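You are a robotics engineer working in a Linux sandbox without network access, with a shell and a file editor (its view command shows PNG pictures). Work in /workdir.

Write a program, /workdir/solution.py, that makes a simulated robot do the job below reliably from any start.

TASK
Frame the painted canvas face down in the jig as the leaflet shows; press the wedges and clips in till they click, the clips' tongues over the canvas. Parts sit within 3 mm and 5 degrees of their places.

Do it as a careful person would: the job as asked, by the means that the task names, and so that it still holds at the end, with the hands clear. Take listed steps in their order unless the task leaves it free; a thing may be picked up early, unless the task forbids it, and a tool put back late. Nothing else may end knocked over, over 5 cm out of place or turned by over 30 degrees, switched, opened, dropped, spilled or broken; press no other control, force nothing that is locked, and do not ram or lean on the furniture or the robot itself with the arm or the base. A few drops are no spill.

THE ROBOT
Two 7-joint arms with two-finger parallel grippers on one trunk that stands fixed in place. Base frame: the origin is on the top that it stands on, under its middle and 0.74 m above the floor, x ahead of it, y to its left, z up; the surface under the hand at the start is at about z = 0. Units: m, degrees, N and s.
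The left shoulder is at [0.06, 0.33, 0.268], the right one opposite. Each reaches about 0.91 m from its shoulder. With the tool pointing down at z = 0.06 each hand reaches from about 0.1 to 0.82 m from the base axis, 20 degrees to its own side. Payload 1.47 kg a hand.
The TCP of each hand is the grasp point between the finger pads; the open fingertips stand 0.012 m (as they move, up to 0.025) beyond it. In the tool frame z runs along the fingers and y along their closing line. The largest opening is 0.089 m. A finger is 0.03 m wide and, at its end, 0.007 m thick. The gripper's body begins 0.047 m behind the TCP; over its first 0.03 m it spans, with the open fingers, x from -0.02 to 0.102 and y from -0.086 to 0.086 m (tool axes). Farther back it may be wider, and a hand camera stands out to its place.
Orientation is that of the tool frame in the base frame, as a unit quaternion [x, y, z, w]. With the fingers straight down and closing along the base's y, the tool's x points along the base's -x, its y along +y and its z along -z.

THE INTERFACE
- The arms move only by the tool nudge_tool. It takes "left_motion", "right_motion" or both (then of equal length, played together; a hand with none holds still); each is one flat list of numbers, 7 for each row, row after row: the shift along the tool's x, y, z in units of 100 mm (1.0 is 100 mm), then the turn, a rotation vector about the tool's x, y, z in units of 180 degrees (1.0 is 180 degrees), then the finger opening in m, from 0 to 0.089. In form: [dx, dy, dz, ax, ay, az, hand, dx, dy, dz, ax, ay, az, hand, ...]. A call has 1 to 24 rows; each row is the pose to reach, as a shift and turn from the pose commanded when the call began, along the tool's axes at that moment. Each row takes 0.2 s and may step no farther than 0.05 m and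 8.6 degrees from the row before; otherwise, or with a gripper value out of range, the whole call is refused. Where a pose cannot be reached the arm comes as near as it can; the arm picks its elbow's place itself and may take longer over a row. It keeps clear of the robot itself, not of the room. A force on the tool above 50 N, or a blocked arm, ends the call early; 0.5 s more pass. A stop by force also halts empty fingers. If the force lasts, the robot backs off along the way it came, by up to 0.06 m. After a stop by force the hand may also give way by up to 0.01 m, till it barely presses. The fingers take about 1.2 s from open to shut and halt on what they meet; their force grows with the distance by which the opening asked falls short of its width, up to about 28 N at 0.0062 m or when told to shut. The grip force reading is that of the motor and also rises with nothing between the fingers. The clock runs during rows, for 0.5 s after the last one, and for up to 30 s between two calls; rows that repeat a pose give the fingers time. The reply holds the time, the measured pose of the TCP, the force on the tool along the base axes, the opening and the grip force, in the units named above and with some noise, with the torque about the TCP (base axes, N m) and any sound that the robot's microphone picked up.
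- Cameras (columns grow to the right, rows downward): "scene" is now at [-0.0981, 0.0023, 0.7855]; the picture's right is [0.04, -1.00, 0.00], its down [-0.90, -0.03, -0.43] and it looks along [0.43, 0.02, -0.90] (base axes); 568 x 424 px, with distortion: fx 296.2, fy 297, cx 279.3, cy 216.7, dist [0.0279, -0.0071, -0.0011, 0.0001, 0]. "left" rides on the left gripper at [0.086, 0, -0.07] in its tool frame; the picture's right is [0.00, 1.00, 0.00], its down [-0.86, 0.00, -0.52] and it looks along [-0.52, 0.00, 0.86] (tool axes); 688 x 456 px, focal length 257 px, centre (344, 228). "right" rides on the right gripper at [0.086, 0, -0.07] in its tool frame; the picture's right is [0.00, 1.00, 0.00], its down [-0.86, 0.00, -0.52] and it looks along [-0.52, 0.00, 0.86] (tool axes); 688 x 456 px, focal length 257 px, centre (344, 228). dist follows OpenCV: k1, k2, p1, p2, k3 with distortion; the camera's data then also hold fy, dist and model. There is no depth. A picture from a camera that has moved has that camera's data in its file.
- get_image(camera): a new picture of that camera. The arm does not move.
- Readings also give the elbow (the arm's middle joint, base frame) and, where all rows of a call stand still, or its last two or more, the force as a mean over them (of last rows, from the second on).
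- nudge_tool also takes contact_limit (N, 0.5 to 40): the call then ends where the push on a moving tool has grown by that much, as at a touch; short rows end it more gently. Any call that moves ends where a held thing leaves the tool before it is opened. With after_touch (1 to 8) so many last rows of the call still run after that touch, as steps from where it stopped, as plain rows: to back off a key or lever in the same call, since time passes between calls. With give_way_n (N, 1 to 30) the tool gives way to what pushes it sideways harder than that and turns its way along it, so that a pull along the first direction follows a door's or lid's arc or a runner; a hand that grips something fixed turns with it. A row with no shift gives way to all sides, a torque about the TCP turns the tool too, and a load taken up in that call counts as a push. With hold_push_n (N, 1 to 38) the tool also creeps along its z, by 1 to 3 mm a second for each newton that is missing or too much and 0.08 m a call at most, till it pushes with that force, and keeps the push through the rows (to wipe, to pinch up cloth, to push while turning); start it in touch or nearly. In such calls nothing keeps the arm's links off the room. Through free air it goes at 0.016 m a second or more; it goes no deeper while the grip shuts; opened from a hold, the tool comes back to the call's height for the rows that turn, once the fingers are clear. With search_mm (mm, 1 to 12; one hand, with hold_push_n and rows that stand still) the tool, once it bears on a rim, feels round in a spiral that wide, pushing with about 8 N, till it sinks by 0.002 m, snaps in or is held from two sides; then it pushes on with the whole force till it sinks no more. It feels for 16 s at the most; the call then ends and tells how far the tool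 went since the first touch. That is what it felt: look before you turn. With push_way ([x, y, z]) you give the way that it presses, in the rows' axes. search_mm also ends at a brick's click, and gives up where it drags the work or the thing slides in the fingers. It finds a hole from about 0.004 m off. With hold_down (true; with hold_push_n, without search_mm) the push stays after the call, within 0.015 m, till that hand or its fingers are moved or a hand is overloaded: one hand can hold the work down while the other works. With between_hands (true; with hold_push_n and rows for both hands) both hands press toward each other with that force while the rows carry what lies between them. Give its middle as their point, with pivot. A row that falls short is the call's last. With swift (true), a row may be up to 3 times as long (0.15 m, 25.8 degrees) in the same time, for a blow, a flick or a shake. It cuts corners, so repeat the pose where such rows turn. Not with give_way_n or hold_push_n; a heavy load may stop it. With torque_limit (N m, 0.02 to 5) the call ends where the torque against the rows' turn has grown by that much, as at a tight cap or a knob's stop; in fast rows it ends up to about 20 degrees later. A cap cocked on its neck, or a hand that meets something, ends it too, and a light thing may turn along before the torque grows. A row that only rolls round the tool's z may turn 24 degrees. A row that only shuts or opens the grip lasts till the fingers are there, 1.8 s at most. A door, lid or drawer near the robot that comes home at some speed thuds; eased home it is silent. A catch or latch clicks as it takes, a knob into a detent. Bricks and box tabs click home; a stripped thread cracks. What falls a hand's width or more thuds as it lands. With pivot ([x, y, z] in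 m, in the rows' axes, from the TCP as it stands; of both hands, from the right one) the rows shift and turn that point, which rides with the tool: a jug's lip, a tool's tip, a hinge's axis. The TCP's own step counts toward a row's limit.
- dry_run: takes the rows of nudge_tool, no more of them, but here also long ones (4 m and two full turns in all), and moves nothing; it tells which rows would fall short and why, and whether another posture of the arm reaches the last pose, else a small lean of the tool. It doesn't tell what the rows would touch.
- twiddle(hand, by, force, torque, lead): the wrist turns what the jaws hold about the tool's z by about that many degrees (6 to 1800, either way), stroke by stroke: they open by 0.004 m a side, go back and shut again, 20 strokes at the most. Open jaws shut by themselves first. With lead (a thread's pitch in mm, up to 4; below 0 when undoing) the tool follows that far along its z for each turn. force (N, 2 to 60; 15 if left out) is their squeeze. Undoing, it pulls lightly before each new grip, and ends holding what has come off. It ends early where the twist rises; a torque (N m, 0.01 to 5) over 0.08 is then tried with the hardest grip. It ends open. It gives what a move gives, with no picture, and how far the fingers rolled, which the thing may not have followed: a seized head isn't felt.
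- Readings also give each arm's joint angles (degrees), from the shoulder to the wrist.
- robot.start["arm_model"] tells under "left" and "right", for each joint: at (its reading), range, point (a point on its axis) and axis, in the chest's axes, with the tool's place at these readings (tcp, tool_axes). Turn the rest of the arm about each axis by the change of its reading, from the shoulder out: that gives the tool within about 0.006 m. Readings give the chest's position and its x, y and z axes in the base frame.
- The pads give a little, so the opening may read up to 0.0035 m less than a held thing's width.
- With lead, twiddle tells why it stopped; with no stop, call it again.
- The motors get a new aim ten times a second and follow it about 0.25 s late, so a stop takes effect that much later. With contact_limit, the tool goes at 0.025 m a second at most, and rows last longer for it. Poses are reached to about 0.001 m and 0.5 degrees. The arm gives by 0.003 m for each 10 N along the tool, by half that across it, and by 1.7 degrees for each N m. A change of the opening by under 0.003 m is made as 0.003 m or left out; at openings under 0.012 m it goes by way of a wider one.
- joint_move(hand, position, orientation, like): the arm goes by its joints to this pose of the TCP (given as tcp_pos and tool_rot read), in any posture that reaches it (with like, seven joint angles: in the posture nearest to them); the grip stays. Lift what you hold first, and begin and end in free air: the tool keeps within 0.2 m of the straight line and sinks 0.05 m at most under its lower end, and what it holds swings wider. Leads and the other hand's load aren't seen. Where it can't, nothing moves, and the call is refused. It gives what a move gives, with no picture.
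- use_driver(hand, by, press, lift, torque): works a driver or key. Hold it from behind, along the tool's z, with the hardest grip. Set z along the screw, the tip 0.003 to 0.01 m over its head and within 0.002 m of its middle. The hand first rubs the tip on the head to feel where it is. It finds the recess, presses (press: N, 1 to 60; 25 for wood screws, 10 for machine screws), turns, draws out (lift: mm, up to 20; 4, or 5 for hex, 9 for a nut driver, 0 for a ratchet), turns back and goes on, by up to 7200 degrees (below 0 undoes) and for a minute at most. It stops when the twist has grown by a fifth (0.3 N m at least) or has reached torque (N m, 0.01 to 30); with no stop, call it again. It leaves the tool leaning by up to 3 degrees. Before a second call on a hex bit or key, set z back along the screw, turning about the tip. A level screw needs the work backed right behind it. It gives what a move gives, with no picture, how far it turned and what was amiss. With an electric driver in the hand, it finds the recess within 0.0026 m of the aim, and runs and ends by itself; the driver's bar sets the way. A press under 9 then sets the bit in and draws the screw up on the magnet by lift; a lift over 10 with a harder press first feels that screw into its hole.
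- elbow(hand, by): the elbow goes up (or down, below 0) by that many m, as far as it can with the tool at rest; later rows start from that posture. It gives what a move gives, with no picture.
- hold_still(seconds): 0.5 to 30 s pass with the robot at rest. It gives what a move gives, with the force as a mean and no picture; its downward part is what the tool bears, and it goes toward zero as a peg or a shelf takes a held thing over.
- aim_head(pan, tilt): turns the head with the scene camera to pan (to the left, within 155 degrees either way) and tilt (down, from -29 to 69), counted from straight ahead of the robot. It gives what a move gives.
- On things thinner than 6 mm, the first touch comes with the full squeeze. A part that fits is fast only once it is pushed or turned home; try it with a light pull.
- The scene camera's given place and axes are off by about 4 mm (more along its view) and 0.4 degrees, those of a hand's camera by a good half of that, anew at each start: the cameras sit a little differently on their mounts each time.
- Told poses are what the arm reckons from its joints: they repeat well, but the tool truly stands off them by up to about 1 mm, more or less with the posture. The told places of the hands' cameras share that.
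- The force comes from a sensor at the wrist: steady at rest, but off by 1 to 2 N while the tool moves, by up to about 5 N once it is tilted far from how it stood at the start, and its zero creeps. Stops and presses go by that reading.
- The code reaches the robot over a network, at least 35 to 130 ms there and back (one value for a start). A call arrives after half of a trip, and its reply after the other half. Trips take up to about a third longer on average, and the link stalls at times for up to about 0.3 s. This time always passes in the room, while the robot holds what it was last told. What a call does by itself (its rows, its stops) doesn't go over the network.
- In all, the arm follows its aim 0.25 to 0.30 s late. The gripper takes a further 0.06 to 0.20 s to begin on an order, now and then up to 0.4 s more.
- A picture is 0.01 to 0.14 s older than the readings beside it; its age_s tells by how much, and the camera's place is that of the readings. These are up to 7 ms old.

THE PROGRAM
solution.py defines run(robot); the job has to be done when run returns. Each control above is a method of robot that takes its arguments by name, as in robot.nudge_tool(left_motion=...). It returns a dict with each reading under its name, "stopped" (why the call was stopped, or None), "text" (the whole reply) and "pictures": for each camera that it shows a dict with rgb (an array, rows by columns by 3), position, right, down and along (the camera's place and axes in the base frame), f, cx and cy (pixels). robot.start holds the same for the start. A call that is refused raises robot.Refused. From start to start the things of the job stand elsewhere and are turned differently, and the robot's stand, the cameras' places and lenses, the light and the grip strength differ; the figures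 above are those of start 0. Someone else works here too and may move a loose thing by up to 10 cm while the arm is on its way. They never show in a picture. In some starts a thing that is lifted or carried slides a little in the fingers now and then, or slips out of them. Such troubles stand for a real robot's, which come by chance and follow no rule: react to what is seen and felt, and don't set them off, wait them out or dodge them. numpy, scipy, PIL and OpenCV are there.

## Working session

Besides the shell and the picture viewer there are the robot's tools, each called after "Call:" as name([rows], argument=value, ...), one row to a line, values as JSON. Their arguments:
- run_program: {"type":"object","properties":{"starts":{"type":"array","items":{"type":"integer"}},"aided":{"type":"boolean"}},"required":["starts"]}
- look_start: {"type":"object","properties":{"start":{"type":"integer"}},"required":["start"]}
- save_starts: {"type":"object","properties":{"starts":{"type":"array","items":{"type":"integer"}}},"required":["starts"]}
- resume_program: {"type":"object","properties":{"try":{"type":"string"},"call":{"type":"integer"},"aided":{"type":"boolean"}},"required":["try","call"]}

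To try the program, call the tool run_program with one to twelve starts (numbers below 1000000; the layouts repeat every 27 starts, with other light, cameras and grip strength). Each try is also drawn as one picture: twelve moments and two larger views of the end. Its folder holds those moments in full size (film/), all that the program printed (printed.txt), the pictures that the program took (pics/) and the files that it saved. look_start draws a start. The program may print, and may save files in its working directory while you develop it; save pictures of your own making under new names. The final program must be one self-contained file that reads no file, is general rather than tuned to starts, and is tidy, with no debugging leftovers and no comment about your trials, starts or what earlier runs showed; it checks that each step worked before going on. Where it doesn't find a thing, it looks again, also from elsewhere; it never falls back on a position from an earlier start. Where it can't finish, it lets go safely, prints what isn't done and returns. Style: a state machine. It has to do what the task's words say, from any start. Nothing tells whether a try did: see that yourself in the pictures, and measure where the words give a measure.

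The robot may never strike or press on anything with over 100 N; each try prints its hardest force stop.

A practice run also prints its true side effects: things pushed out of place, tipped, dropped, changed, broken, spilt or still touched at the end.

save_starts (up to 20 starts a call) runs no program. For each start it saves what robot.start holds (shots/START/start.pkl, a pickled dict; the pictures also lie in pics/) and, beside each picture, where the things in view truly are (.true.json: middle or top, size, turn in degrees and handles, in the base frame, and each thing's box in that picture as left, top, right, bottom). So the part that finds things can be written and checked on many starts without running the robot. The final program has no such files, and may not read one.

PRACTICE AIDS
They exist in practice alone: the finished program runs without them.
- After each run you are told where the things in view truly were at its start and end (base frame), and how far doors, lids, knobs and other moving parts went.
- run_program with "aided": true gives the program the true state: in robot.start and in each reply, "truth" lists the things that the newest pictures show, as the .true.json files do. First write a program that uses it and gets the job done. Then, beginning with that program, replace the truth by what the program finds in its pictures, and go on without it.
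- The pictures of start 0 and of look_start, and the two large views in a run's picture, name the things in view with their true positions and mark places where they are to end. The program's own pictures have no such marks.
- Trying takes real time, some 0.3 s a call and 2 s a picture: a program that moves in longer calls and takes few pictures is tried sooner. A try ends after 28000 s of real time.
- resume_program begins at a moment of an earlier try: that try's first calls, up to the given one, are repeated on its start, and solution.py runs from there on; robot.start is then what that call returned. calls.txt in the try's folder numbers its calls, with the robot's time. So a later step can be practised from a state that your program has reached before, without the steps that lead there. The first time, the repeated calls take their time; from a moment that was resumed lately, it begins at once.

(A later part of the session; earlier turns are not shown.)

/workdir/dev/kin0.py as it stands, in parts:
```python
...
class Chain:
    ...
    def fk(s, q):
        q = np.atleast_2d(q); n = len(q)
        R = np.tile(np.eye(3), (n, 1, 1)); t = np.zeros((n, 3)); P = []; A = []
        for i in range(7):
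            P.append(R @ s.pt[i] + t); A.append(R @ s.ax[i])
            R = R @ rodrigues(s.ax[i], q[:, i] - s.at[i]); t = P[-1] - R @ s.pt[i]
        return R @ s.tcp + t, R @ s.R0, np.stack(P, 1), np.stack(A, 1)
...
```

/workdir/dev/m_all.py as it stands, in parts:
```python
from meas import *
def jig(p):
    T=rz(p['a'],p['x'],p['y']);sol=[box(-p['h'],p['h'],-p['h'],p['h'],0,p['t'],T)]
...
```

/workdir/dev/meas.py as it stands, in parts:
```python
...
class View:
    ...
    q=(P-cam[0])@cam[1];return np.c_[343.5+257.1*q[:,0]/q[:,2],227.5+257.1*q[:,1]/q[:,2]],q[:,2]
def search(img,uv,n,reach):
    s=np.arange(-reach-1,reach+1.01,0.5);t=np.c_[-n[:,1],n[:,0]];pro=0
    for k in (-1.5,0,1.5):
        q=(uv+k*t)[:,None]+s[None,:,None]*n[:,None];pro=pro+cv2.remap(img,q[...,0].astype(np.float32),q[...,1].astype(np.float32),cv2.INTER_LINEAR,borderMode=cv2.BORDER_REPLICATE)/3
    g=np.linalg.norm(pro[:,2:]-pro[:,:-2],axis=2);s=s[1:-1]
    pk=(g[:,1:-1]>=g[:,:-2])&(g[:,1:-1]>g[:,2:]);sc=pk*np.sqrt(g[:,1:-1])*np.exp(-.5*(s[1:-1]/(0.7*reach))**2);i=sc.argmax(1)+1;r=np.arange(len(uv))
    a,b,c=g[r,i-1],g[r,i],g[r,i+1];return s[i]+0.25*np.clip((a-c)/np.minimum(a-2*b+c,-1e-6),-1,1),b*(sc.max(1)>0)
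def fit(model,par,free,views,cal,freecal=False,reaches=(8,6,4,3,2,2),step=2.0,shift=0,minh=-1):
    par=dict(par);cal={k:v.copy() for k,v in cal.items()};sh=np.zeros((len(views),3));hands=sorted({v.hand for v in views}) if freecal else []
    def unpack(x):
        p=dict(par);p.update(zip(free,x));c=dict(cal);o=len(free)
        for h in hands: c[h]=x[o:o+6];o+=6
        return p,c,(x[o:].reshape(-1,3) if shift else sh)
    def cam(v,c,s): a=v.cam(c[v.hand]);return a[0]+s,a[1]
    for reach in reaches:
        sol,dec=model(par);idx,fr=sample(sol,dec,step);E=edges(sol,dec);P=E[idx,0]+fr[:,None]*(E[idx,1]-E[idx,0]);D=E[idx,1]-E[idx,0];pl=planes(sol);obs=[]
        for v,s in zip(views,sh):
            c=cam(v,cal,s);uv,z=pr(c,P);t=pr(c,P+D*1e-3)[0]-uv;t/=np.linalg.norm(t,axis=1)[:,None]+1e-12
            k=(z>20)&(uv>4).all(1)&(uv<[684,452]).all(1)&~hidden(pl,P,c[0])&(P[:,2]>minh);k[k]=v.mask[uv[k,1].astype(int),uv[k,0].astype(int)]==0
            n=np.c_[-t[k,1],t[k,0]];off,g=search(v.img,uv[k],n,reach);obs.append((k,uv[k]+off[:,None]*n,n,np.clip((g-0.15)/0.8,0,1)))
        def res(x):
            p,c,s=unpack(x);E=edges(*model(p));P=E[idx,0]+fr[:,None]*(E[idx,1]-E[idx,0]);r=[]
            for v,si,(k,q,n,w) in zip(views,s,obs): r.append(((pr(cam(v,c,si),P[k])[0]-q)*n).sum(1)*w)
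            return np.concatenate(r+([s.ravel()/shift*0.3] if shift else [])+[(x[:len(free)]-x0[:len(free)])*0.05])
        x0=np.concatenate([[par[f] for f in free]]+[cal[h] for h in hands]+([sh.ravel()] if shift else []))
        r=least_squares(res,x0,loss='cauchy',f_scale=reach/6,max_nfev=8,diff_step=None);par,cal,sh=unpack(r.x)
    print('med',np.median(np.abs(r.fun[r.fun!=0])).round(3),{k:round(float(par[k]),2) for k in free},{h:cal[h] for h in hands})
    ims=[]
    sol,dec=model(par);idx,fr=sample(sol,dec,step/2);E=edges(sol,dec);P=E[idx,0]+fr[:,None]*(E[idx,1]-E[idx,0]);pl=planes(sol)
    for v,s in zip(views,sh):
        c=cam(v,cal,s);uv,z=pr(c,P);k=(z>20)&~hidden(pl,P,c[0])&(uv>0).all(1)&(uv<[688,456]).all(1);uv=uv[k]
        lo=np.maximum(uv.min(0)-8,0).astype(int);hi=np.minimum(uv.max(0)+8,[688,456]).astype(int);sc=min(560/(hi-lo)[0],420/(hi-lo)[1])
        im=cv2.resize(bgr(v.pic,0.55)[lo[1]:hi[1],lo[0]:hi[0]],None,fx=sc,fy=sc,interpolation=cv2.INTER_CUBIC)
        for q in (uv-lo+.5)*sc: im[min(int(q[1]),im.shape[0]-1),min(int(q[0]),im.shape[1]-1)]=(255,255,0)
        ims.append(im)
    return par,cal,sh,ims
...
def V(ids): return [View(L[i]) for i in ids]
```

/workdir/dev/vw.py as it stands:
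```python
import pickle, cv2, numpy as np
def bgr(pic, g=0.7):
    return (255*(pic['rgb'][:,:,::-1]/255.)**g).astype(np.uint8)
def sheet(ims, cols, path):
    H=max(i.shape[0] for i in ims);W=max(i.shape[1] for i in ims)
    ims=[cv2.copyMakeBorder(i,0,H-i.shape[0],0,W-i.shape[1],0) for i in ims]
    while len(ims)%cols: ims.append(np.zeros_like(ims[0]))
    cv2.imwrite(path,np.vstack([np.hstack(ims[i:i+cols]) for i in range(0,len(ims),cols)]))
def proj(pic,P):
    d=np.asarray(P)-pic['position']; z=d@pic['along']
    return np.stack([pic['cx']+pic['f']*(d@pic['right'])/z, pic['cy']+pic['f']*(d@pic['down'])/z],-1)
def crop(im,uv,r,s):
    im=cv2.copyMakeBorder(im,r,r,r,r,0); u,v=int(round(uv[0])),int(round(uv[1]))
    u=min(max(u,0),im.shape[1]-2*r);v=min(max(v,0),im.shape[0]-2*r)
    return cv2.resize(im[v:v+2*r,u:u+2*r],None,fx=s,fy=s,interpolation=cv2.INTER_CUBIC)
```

View /workdir/pics/m1.png

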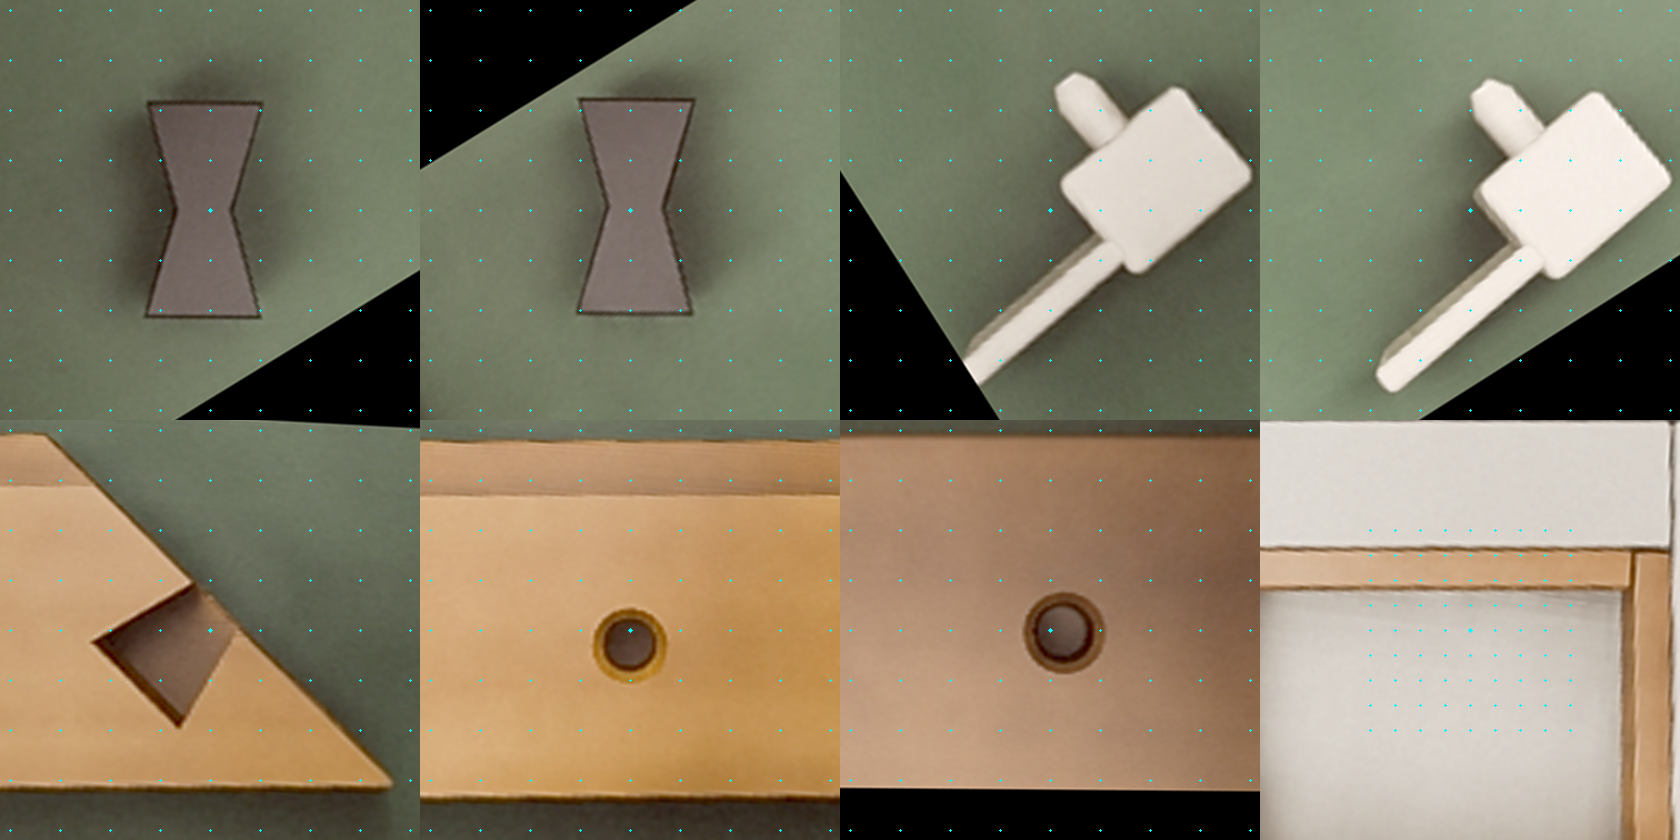

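```bash
cd /workdir/dev && python3 - <<'EOF'
src=open('m_all.py').read()
import re
def grab(n): return re.search(r'def %s\(p\):\n(    .*\n)+'%n,src).group(0)
open('m_def.py','w').write('from meas import *\n'+''.join(grab(n) for n in ('jig','mold','wedge','clip','canv','block')))
s=open('meas.py').read()
s=s.replace("def search(img,uv,n,reach):\n","def search(img,uv,n,reach):\n    if not len(uv): return np.zeros(0),np.zeros(0)\n").replace("uv=uv[k]\n","uv=uv[k]\n        if len(uv)<2: ims.append(np.zeros((9,9,3),np.uint8));continue\n")
open('meas.py','w').write(s)
EOF
cat > m2.py <<'EOF'
from m_def import *
cal=pickle.load(open('cal2.pkl','rb'));out=[]
pw=dict(x=377.8,y=132.2,a=-32,l=10.7,na=2.7,nb=5.7,z=15)
pw,_,sh,ims=fit(wedge,pw,['x','y','a'],V(range(39,45)),cal,step=1,reaches=(6,4,3),shift=1.5,minh=1);print(sh.T)
pw,_,sh,ims=fit(wedge,pw,list(pw),V(range(39,45)),cal,step=1,reaches=(5,4,3,2,1.5),shift=1.5,minh=-1);print(sh.T);out+=[ims[1],ims[4]]
for sg in (1,-1):
    q=dict(x=336+6.2*np.cos(np.radians(57))-8*np.sin(np.radians(57)),y=426+6.2*np.sin(np.radians(57))+8*np.cos(np.radians(57)),a=277,sg=sg,w=16,b0=8,b1=8,h=12,tl=28,t0=7.6,t1=10.4,r=2.3,r0=1.2,pl=6,pe=8,ph=0)
    q,_,sh,ims=fit(clip,q,['x','y','a'],V(range(45,51)),cal,step=1,reaches=(8,6,4),minh=1,shift=1)
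    q,_,sh,ims=fit(clip,q,[k for k in q if k not in('sg','ph')],V(range(45,51)),cal,step=1,reaches=(4,3,2,1.5),shift=1,minh=1)
    out+=[ims[1],ims[5]]
pc=dict(x=239,y=-493,a=-83,h=76,i=42,b=50,f=5,z=21)
pc,_,sh,ims=fit(canv,pc,list(pc),V(range(19,23)),cal,step=3,reaches=(4,3,2,1.5),shift=0.5,minh=1);out+=[ims[0],ims[2]]
pm=dict(x=277.84,y=-305.17,a=3.09,h=107,w=37,wt=30,lip=7,pz=8,z=17,s=25.5,na=3.2,nb=6.2,d=11.2,hy=15,r1=3.6,r2=2.6)
pm,_,sh,ims=fit(mold,pm,list(pm),V(range(12,19)),cal,step=1,reaches=(3,2,1.5,1.5),shift=0.5,minh=1);out+=[ims[1],ims[3]]
pb=dict(x=350,y=320,a=0,l=100,w=20,z=14,h1=25,h2=75,r1=4,r2=3)
pb,_,sh,ims=fit(block,pb,list(pb),V([51,52,48]),cal,step=1.5,reaches=(6,4,3,2,1.5),shift=0.5,minh=1);out+=[ims[1]]
sheet([cv2.resize(i,None,fx=.75,fy=.75,interpolation=cv2.INTER_AREA) for i in out],4,'../pics/m1.png')
EOF
python3 m2.py
```

```text
med 0.242 {'x': 377.91, 'y': 132.05, 'a': -32.18} {}
[[-0.113  0.926  0.219  0.269 -1.559 -0.063]
 [-0.584  0.278  0.324  0.164 -0.15  -0.05 ]
 [ 2.8   -1.829 -1.171 -0.058 -1.78  -1.923]]
med 0.106 {'x': 377.79, 'y': 132.18, 'a': -32.58, 'l': 11.05, 'na': 2.98, 'nb': 6.0, 'z': 12.78} {}
[[-0.097 -0.618  0.614 -0.073  0.567 -0.319]
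 [-0.13  -0.749 -0.583  0.01   0.699  1.044]
 [ 3.356 -1.061 -1.065  0.724 -0.877 -1.114]]
med 0.118 {'x': 333.47, 'y': 435.58, 'a': 277.06} {}
med 0.072 {'x': 333.48, 'y': 435.54, 'a': 277.07, 'w': 15.34, 'b0': 7.1, 'b1': 7.35, 'h': 11.88, 'tl': 27.97, 't0': 7.52, 't1': 10.28, 'r': 2.83, 'r0': 1.03, 'pl': 6.02, 'pe': 7.59} {}
med 0.361 {'x': 333.44, 'y': 435.79, 'a': 276.88} {}
med 0.196 {'x': 333.49, 'y': 435.83, 'a': 277.26, 'w': 13.91, 'b0': 7.89, 'b1': 7.84, 'h': 12.42, 'tl': 27.71, 't0': 7.47, 't1': 10.44, 'r': 2.61, 'r0': 0.97, 'pl': 6.92, 'pe': 8.17} {}
med 0.191 {'x': 239.05, 'y': -493.17, 'a': -83.24, 'h': 76.2, 'i': 42.54, 'b': 50.77, 'f': 5.62, 'z': 18.28} {}
med 0.117 {'x': 277.83, 'y': -305.16, 'a': 3.09, 'h': 106.54, 'w': 36.85, 'wt': 30.01, 'lip': 7.04, 'pz': 7.28, 'z': 17.17, 's': 25.5, 'na': 3.28, 'nb': 6.19, 'd': 11.27, 'hy': 14.99, 'r1': 3.69, 'r2': 2.77} {}
med 0.137 {'x': 350.85, 'y': 319.84, 'a': -0.25, 'l': 99.7, 'w': 19.75, 'z': 12.83, 'h1': 25.68, 'h2': 77.33, 'r1': 3.13, 'r2': 3.0} {}
```

View /workdir/pics/m1.png

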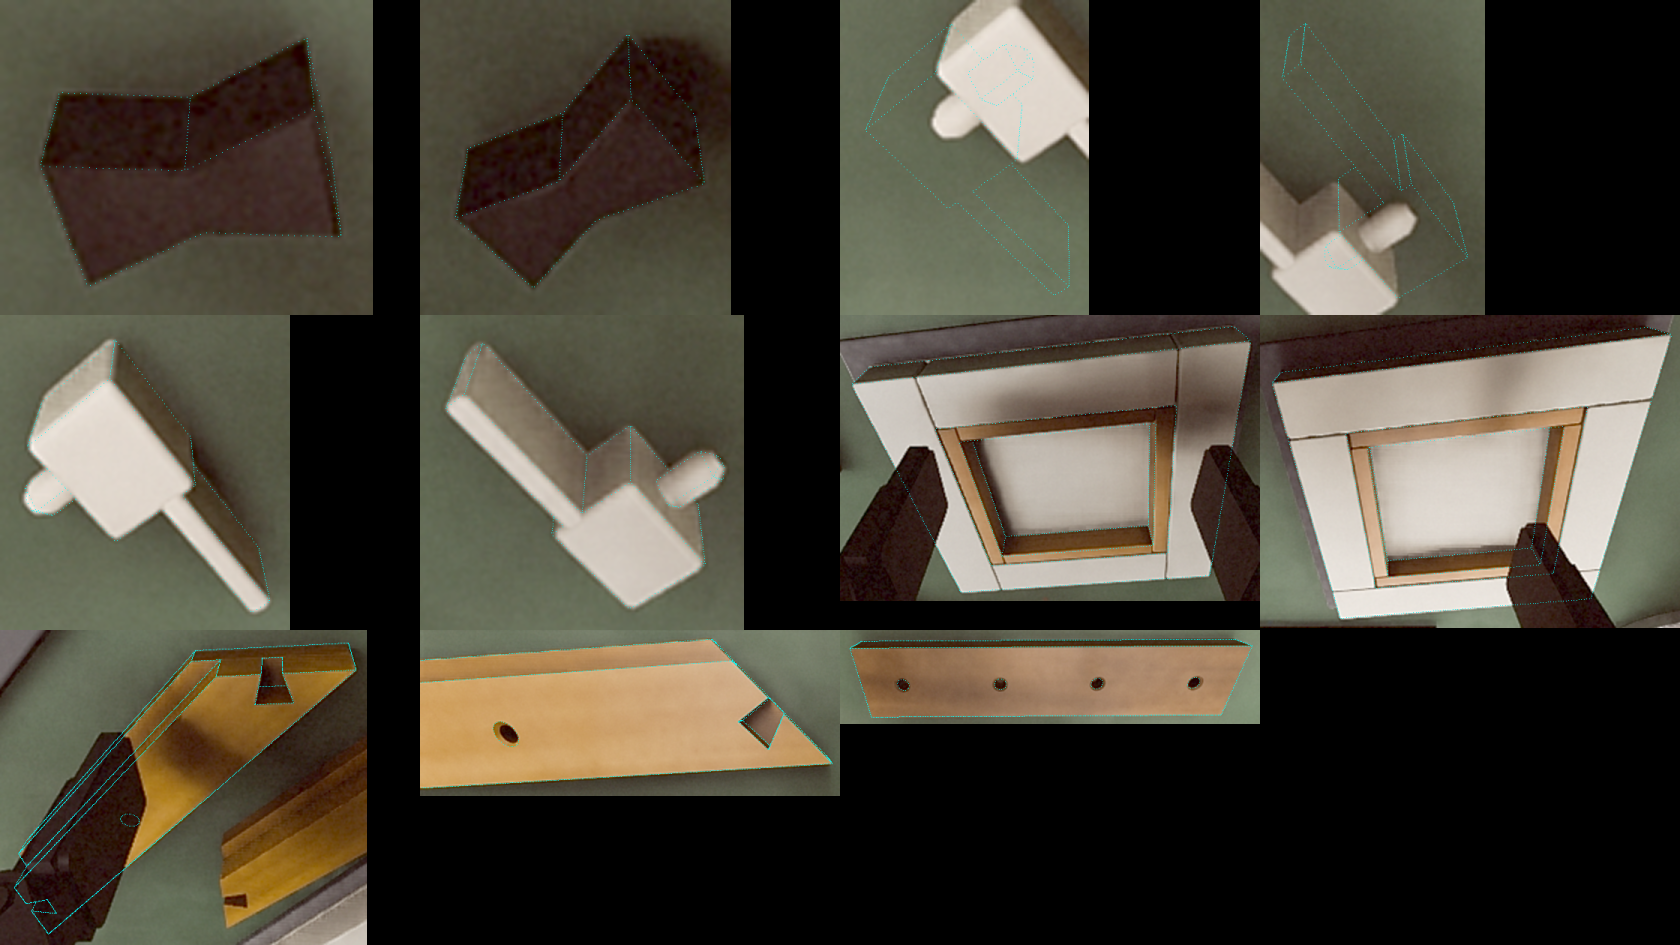

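```bash
cd /workdir && cat dev/base0.py dev/kin0.py > /tmp/t.py; cat >> /tmp/t.py <<'EOF'
import re
from scipy.optimize import least_squares
np.set_printoptions(precision=1,suppress=True,linewidth=150)
s=pickle.load(open('/workdir/shots/1/start.pkl','rb'))
segs=[]
for run in ('004_start1','005_start1'):
  for n in ('left','right'):
    c=Chain(s,n);Q=[s[n+'_joint angles']]
    for l in open(f'/workdir/runs/{run}/printed.txt'):
        m=re.match(n+r' t .* q (\[.*?\]) stop',l)
        if m: Q.append(eval(m.group(1)))
    Q=np.radians(Q)
    for a,b in zip(Q[:-1],Q[1:]):
        if np.abs(a-b).max()>0.15 and max(abs(a[6]),abs(b[6]))<2.95 and max(a[3],b[3])<3.05: segs.append((c,a,b))
def emu(c,a,b,W):
    p0,R0,_,_=c.fk(a);p1,R1,_,_=c.fk(b);rv=Rot.from_matrix(R0[0].T@R1[0]).as_rotvec();q=a[None].copy();n=30
    for i in list(range(1,n+1))+[n]:
        p=p0+(p1-p0)*i/n;R=R0[0]@Rot.from_rotvec(rv*i/n).as_matrix()
        pp,RR,P,A=c.fk(q);e=np.r_[(p-pp)[0],Rot.from_matrix(R@RR[0].T).as_rotvec()];J=np.c_[np.cross(A[0],pp-P[0]),A[0]].T
        q=q+W*(J.T@np.linalg.solve(J*W@J.T+1e-7*np.eye(6),e))
    return q[0]
E=np.array([np.degrees(emu(c,a,b,np.ones(7))-b) for c,a,b in segs]);print(len(E),np.abs(E).mean(0),np.abs(E).max(0))
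for (c,a,b),e in list(zip(segs,E))[::5]: print(np.degrees(a),np.degrees(b),e)
EOF
python3 /tmp/t.py
```

```text
74 [0.6 0.2 0.6 0.  0.3 0.1 0.2] [5.4 0.6 5.9 0.1 2.2 0.4 1.6]
[  71.4  -30.8  -48.7  122.8  -23.1   79.4 -148.7] [  70.3  -20.3  -62.3  162.1  -34.8   32.4 -140.2] [ 0.6 -0.4 -0.7 -0.1 -0.7  0.2  0.5]
[  38.8    1.2  -11.1  129.5  -28.2   27.  -129.5] [  43.8   11.    -6.   116.3  -29.2   33.6 -120. ] [ 0.8  0.  -0.9  0.   0.3 -0.1 -0.2]
[  47.6   -5.2  -13.5  136.3   -1.9   48.7 -144.6] [  46.8    3.7  -14.   131.9   18.    72.3 -157.2] [ 0.8  0.  -0.8 -0.   0.   0.  -0. ]
[ 95.4  12.6 -38.5 116.   10.   54.2 -38.6] [104.9  15.  -48.8 115.5  13.6  55.2  48.9] [ 1.4  0.5 -1.6 -0.   0.7  0.1 -0.5]
[ 80.3  20.1 -22.  120.6  11.6  41.  -39.4] [  67.7   19.    -8.9  120.6    4.2   40.5 -124.3] [-0.9 -0.   1.   0.  -0.5 -0.   0.3]
[ 67.1  -8.7 -28.8 162.7  -9.5  25.   47.1] [ 67.    4.5 -33.2 147.4  18.5  36.2  37.8] [ 0.4  0.  -0.4 -0.   0.1  0.  -0. ]
[ 57.8 -33.8 -81.5 156.8 -55.   53.1  -6.4] [ 50.  -51.4 -90.  151.1 -68.6  57.  -75.5] [-0.   0.4 -0.   0.   0.2 -0.3 -0.1]
[  47.6  -18.3  -11.   124.4   -3.4   73.6 -141.8] [  49.1  -22.4   -7.1  143.6   -3.    58.7 -135.8] [ 0.2 -0.  -0.2 -0.  -0.1  0.   0.1]
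[  3.2  -7.2  39.5 153.1   8.3  32.9 125.3] [ 12.2  -6.7  30.2 153.5   6.2  32.4  36.9] [-0.6 -0.   0.6 -0.   0.1  0.  -0.1]
[  12.6  -26.9    4.4  165.8   50.    42.9 -111.6] [ 13.   18.   25.4 124.9 -25.1  51.  -34.1] [ 0.9 -0.1 -1.   0.   0.4 -0.1 -0.3]
[ 16.9  -7.4 -13.9 161.1  -3.6  26.3 -83.9] [ 11.7  -7.3 -20.1 160.7  -5.2  26.4 -93.7] [ 0.1 -0.  -0.2 -0.  -0.   0.   0. ]
[ 19.8 -41.4 -67.5 160.4 -51.2  51.3  11.3] [ 26.5 -54.8 -74.1 158.3 -61.6  63.  -57.1] [-0.  0.  0.  0.  0. -0. -0.]
[  81.9  -34.8 -113.4  138.1  -53.9   40.3   10.1] [ 68.  -30.3 -96.  138.4 -43.1  46.9   3.5] [-0.1 -0.4  0.1 -0.1 -0.4  0.3  0.3]
[ 68.5 -28.5 -96.6 138.7 -41.2  45.7   2.2] [  81.   -31.4 -111.9  138.6  -49.1   39.6    7.1] [-0.2 -0.3  0.2 -0.  -0.4  0.2  0.2]
[  83.1  -30.6 -114.5  138.8  -48.7   38.     6.8] [ 68.6 -25.9 -97.  139.2 -38.4  44.1   0.1] [-0.1 -0.3  0.1 -0.  -0.3  0.2  0.2]
```

```bash
cd /workdir/dev && cat > m3.py <<'EOF'
from m_def import *
cal=pickle.load(open('cal2.pkl','rb'));out=[]
M={}
for h in ('left','right'):
    Ms=[]
    for l in L:
        if l['hand']==h:
            v=View(l);R=Rot.from_quat(l['last'][h+'_tool_rot']).as_matrix();Ms.append(np.r_[R.T@(v.c0-v.tcp),Rot.from_matrix(R.T@v.R0).as_rotvec(degrees=True)])
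    Ms=np.array(Ms);print(h,Ms.mean(0),Ms.std(0));M[h]=Ms.mean(0)
def fv(i):
    v=View(L[i]);v.c0=M[v.hand][:3];v.R0=Rot.from_rotvec(M[v.hand][3:],degrees=True).as_matrix();v.mask[:]=0;v.mask[412:]=1;return v
def tip(w): return np.sqrt(55**2-(w/2-9)**2)-30
for h,ids in (('right',(23,25,26,28)),('left',(53,55,56))):
  for i in ids:
    w=L[i]['last'][h+'_grip_width']*1000
    def fing(p):
        t=tip(w)+p['dz']
        return [box(p['x0'],p['x1'],min(s*(w/2+p['g']),s*(w/2+p['t']))+p['y'],max(s*(w/2+p['g']),s*(w/2+p['t']))+p['y'],t-16,t) for s in(-1,1)],[]
    p=dict(x0=-16,x1=16,g=0,t=7,dz=0,y=0)
    print(w,end=' ');p,_,_,ims=fit(fing,p,['x0','x1','g','t','y'],[fv(i)],cal,step=1,reaches=(4,3,2),minh=tip(w)-15)
for i in (23,28):
    v=fv(i);w=L[i]['last']['right_grip_width']*1000;sc=4.;im=cv2.resize(bgr(v.pic,.4)[240:440,335:555],None,fx=sc,fy=sc,interpolation=cv2.INTER_CUBIC);t=tip(w)
    for V_,E in (box(-16,16,w/2,w/2+7,t-37,t),box(-16,16,w/2+7,w/2+13,t-50,t-17)):
        uv=(pr(v.cam(cal['right']),V_)[0]-[335,240]+.5)*sc
        for a,b in E: cv2.line(im,tuple(uv[a].astype(int)),tuple(uv[b].astype(int)),(255,255,0),1)
    out.append(im)
sheet(out,2,'../pics/m1.png')
# leaflet
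import json
def lv(n):
    d='/workdir/runs/004_start1/pics/'+n;p={k:(np.array(x) if isinstance(x,list) else x) for k,x in json.load(open(d+'.json')).items()};p['rgb']=cv2.imread(d+'.png')[:,:,::-1]
    return View(dict(pic=p,hand=n[4:],last={n[4:]+'_tcp_pos':[0,0,0]}))
def leaf(p):
    X=np.eye(4);X[:3,:3]=Rot.from_euler('y',p['b'],degrees=True).as_matrix()
    return [box(0,2,-p['w'],p['w'],0,p['l'],rz(p['a'],p['x'],p['y'],p['z'])@X)],[]
p=dict(x=523,y=-95,a=0,b=25,w=210,l=292,z=2)
vs=[lv(n) for n in ('000_right','000_left','002_right','005_right','010_right','013_right')]
for b in (20,25,30,35):
    q,_,_,ims=fit(leaf,dict(p,b=b,l=265/np.cos(np.radians(b))),['x','y','a','b','l','w'],vs,cal,step=8,reaches=(20,12,8,4,2))
sheet(ims[:3],3,'../pics/m2.png')
EOF
python3 m3.py
```

```text
left [ 85.522  -0.013 -72.247 -24.395 -24.397  87.5  ] [0.265 0.254 0.225 0.075 0.085 0.053]
right [ 85.758   0.398 -70.106 -24.384 -24.416  87.524] [0.652 0.564 0.214 0.074 0.071 0.051]
88.8 med 0.099 {'x0': -15.82, 'x1': 13.96, 'g': 0.57, 't': 8.27, 'y': 0.03} {}
50.1 med 0.102 {'x0': -15.57, 'x1': 14.14, 'g': 0.18, 't': 7.55, 'y': 0.08} {}
36.1 med 0.099 {'x0': -15.42, 'x1': 14.07, 'g': 0.13, 't': 7.44, 'y': 0.1} {}
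16.0 med 0.138 {'x0': -15.87, 'x1': 14.18, 'g': 0.08, 't': 7.21, 'y': 0.1} {}
88.8 med 0.118 {'x0': -14.65, 'x1': 14.55, 'g': 0.14, 't': 7.85, 'y': -0.06} {}
36.1 med 0.085 {'x0': -14.34, 'x1': 14.74, 'g': 0.01, 't': 7.12, 'y': -0.02} {}
16.0 med 0.069 {'x0': -14.22, 'x1': 14.7, 'g': 0.07, 't': 7.02, 'y': -0.0} {}
med 0.51 {'x': 523.92, 'y': -96.36, 'a': -0.11, 'b': 29.21, 'l': 301.91, 'w': 211.03} {}
med 0.51 {'x': 523.92, 'y': -96.37, 'a': -0.11, 'b': 29.21, 'l': 301.91, 'w': 211.03} {}
med 0.508 {'x': 523.92, 'y': -96.36, 'a': -0.11, 'b': 29.21, 'l': 301.9, 'w': 211.03} {}
med 0.51 {'x': 523.92, 'y': -96.36, 'a': -0.11, 'b': 29.21, 'l': 301.91, 'w': 211.03} {}
```

View /workdir/pics/m1.png

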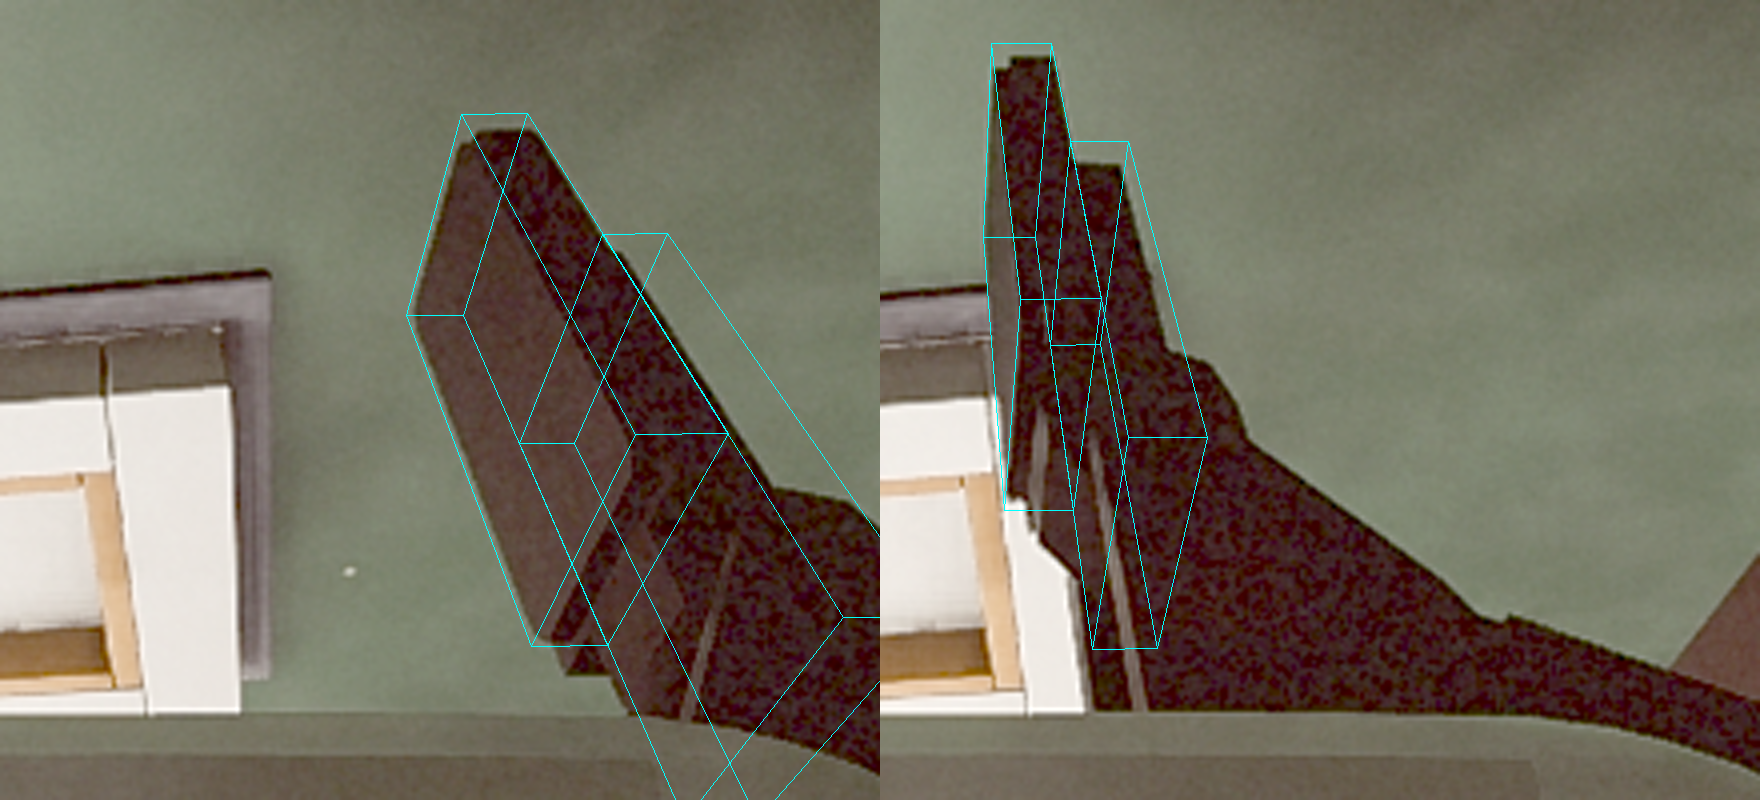

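```bash
cd /workdir; ls; ls dev; cat dev/base0.py dev/kin0.py dev/vw.py
```

```text
dev
pics
runs
shots
solution.py
start0
base0.py
cal1.pkl
cal2.pkl
expl.py
kin0.py
m2.py
m3.py
m_all.py
m_def.py
m_jig.py
m_o.py
meas.py
vw.py
import numpy as np, cv2, pickle, math
from scipy.spatial.transform import Rotation as Rot

def down(yaw=0.0, pitch=0.0, roll=0.0):
    "tool straight down; yaw about base z; pitch>0 tips the fingers away from the camera side (forward)"
    R0 = np.diag([-1.0, 1.0, -1.0])
    return Rot.from_euler('z', yaw, degrees=True).as_matrix() @ Rot.from_euler('y', -pitch, degrees=True).as_matrix() @ Rot.from_euler('x', roll, degrees=True).as_matrix() @ R0

class Hand:
    def __init__(s, robot, name):
        s.robot, s.name = robot, name
        s.last = robot.start
        s.sync(); s.open = s.last[name + '_grip_width']
        s.open = min(0.089, s.open)
    def sync(s):
        s.p = np.array(s.last[s.name + '_tcp_pos'], float)
        s.R = Rot.from_quat(s.last[s.name + '_tool_rot']).as_matrix()
    def go(s, p=None, R=None, opening=None, step=0.045, hold=0, verbose=True, **kw):
        p = s.p if p is None else np.array(p, float); R = s.R if R is None else R
        o = s.open if opening is None else opening
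        while True:
            d = s.R.T @ (p - s.p); rv = Rot.from_matrix(s.R.T @ R).as_rotvec()
            n = max(1, int(np.ceil(max(np.linalg.norm(d) / step, np.degrees(np.linalg.norm(rv)) / 8.3))))
            m = min(n, 24 - hold)
            rows = []
            for i in list(range(1, m + 1)) + [m] * hold:
                rows += list(d * i / n * 10) + list(rv * i / n / np.pi) + [o]
            s.last = s.robot.nudge_tool(**{s.name + '_motion': [float(x) for x in rows]}, **kw)
            s.p = s.p + s.R @ d * m / n; s.R = s.R @ Rot.from_rotvec(rv * m / n).as_matrix(); s.open = o
            if verbose: s.report()
            if s.last['stopped']:
                s.sync(); return s.last
            if m == n: return s.last
    def report(s):
        r = s.last; n = s.name
        print(n, 't', r['t'], 'cmd', np.round(s.p, 4), 'pos', r[n + '_tcp_pos'], 'F', r[n + '_ft_force'], 'w', r[n + '_grip_width'], r[n + '_gripper_force'], 'q', r[n + '_joint angles'], 'stop', r['stopped'], r.get('sound'), list(r['pictures']))
    def look(s):
        return s.robot.get_image(camera=s.name)
def rodrigues(axis, ang):
    K = np.array([[0, -axis[2], axis[1]], [axis[2], 0, -axis[0]], [-axis[1], axis[0], 0]])
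    return np.eye(3) + np.sin(ang)[:, None, None] * K + (1 - np.cos(ang))[:, None, None] * (K @ K)

class Chain:
    def __init__(s, start, name):
        m = start['arm_model'][name]; c = np.array(start['chest position'])
        s.at = np.radians(m['at']); s.lim = np.radians(m['range'])
        s.pt = np.array(m['point']) + c; s.ax = np.array(m['axis']); s.ax /= np.linalg.norm(s.ax, axis=1)[:, None]
        s.tcp = np.array(m['tcp']) + c; s.R0 = Rot.from_matrix(np.array(m['tool_axes']).T).as_matrix()
        s.sg = np.sign(s.ax[0, 2])
    def fk(s, q):
        q = np.atleast_2d(q); n = len(q)
        R = np.tile(np.eye(3), (n, 1, 1)); t = np.zeros((n, 3)); P = []; A = []
        for i in range(7):
            P.append(R @ s.pt[i] + t); A.append(R @ s.ax[i])
            R = R @ rodrigues(s.ax[i], q[:, i] - s.at[i]); t = P[-1] - R @ s.pt[i]
        return R @ s.tcp + t, R @ s.R0, np.stack(P, 1), np.stack(A, 1)
    def ik(s, p, R, q, free=(0, 1, 3, 4, 5, 6), it=60):
        q = np.atleast_2d(q).copy(); free = list(free)
        for _ in range(it):
            pp, RR, P, A = s.fk(q)
            e = np.concatenate([p - pp, 0.3 * Rot.from_matrix(R @ RR.transpose(0, 2, 1)).as_rotvec()], 1)
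            J = np.concatenate([np.cross(A, pp[:, None] - P), 0.3 * A], 2).transpose(0, 2, 1)[:, :, free]
            d = (J.transpose(0, 2, 1) @ np.linalg.solve(J @ J.transpose(0, 2, 1) + 1e-5 * np.eye(6), e[..., None]))[..., 0]
            q[:, free] += d / np.maximum(1, np.abs(d).max(1) / 0.3)[:, None]
        return q, np.linalg.norm(e, axis=1)
    def canon(s, p, R):
        az = np.arctan2(p[1] - s.pt[0, 1], p[0] - s.pt[0, 0]); yaw = np.arctan2(-R[0, 1], R[1, 1])
        q7 = (az - yaw) % (2 * np.pi) - np.pi
        q, e = s.ik(np.array(p), R, np.array([s.sg * az, 0, 0, 2.2, 0, 0.9, s.sg * q7]))
        return np.degrees(q[0]), e[0]
import pickle, cv2, numpy as np
def bgr(pic, g=0.7):
    return (255*(pic['rgb'][:,:,::-1]/255.)**g).astype(np.uint8)
def sheet(ims, cols, path):
    H=max(i.shape[0] for i in ims);W=max(i.shape[1] for i in ims)
    ims=[cv2.copyMakeBorder(i,0,H-i.shape[0],0,W-i.shape[1],0) for i in ims]
    while len(ims)%cols: ims.append(np.zeros_like(ims[0]))
    cv2.imwrite(path,np.vstack([np.hstack(ims[i:i+cols]) for i in range(0,len(ims),cols)]))
def proj(pic,P):
    d=np.asarray(P)-pic['position']; z=d@pic['along']
    return np.stack([pic['cx']+pic['f']*(d@pic['right'])/z, pic['cy']+pic['f']*(d@pic['down'])/z],-1)
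def crop(im,uv,r,s):
    im=cv2.copyMakeBorder(im,r,r,r,r,0); u,v=int(round(uv[0])),int(round(uv[1]))
    u=min(max(u,0),im.shape[1]-2*r);v=min(max(v,0),im.shape[0]-2*r)
    return cv2.resize(im[v:v+2*r,u:u+2*r],None,fx=s,fy=s,interpolation=cv2.INTER_CUBIC)
```

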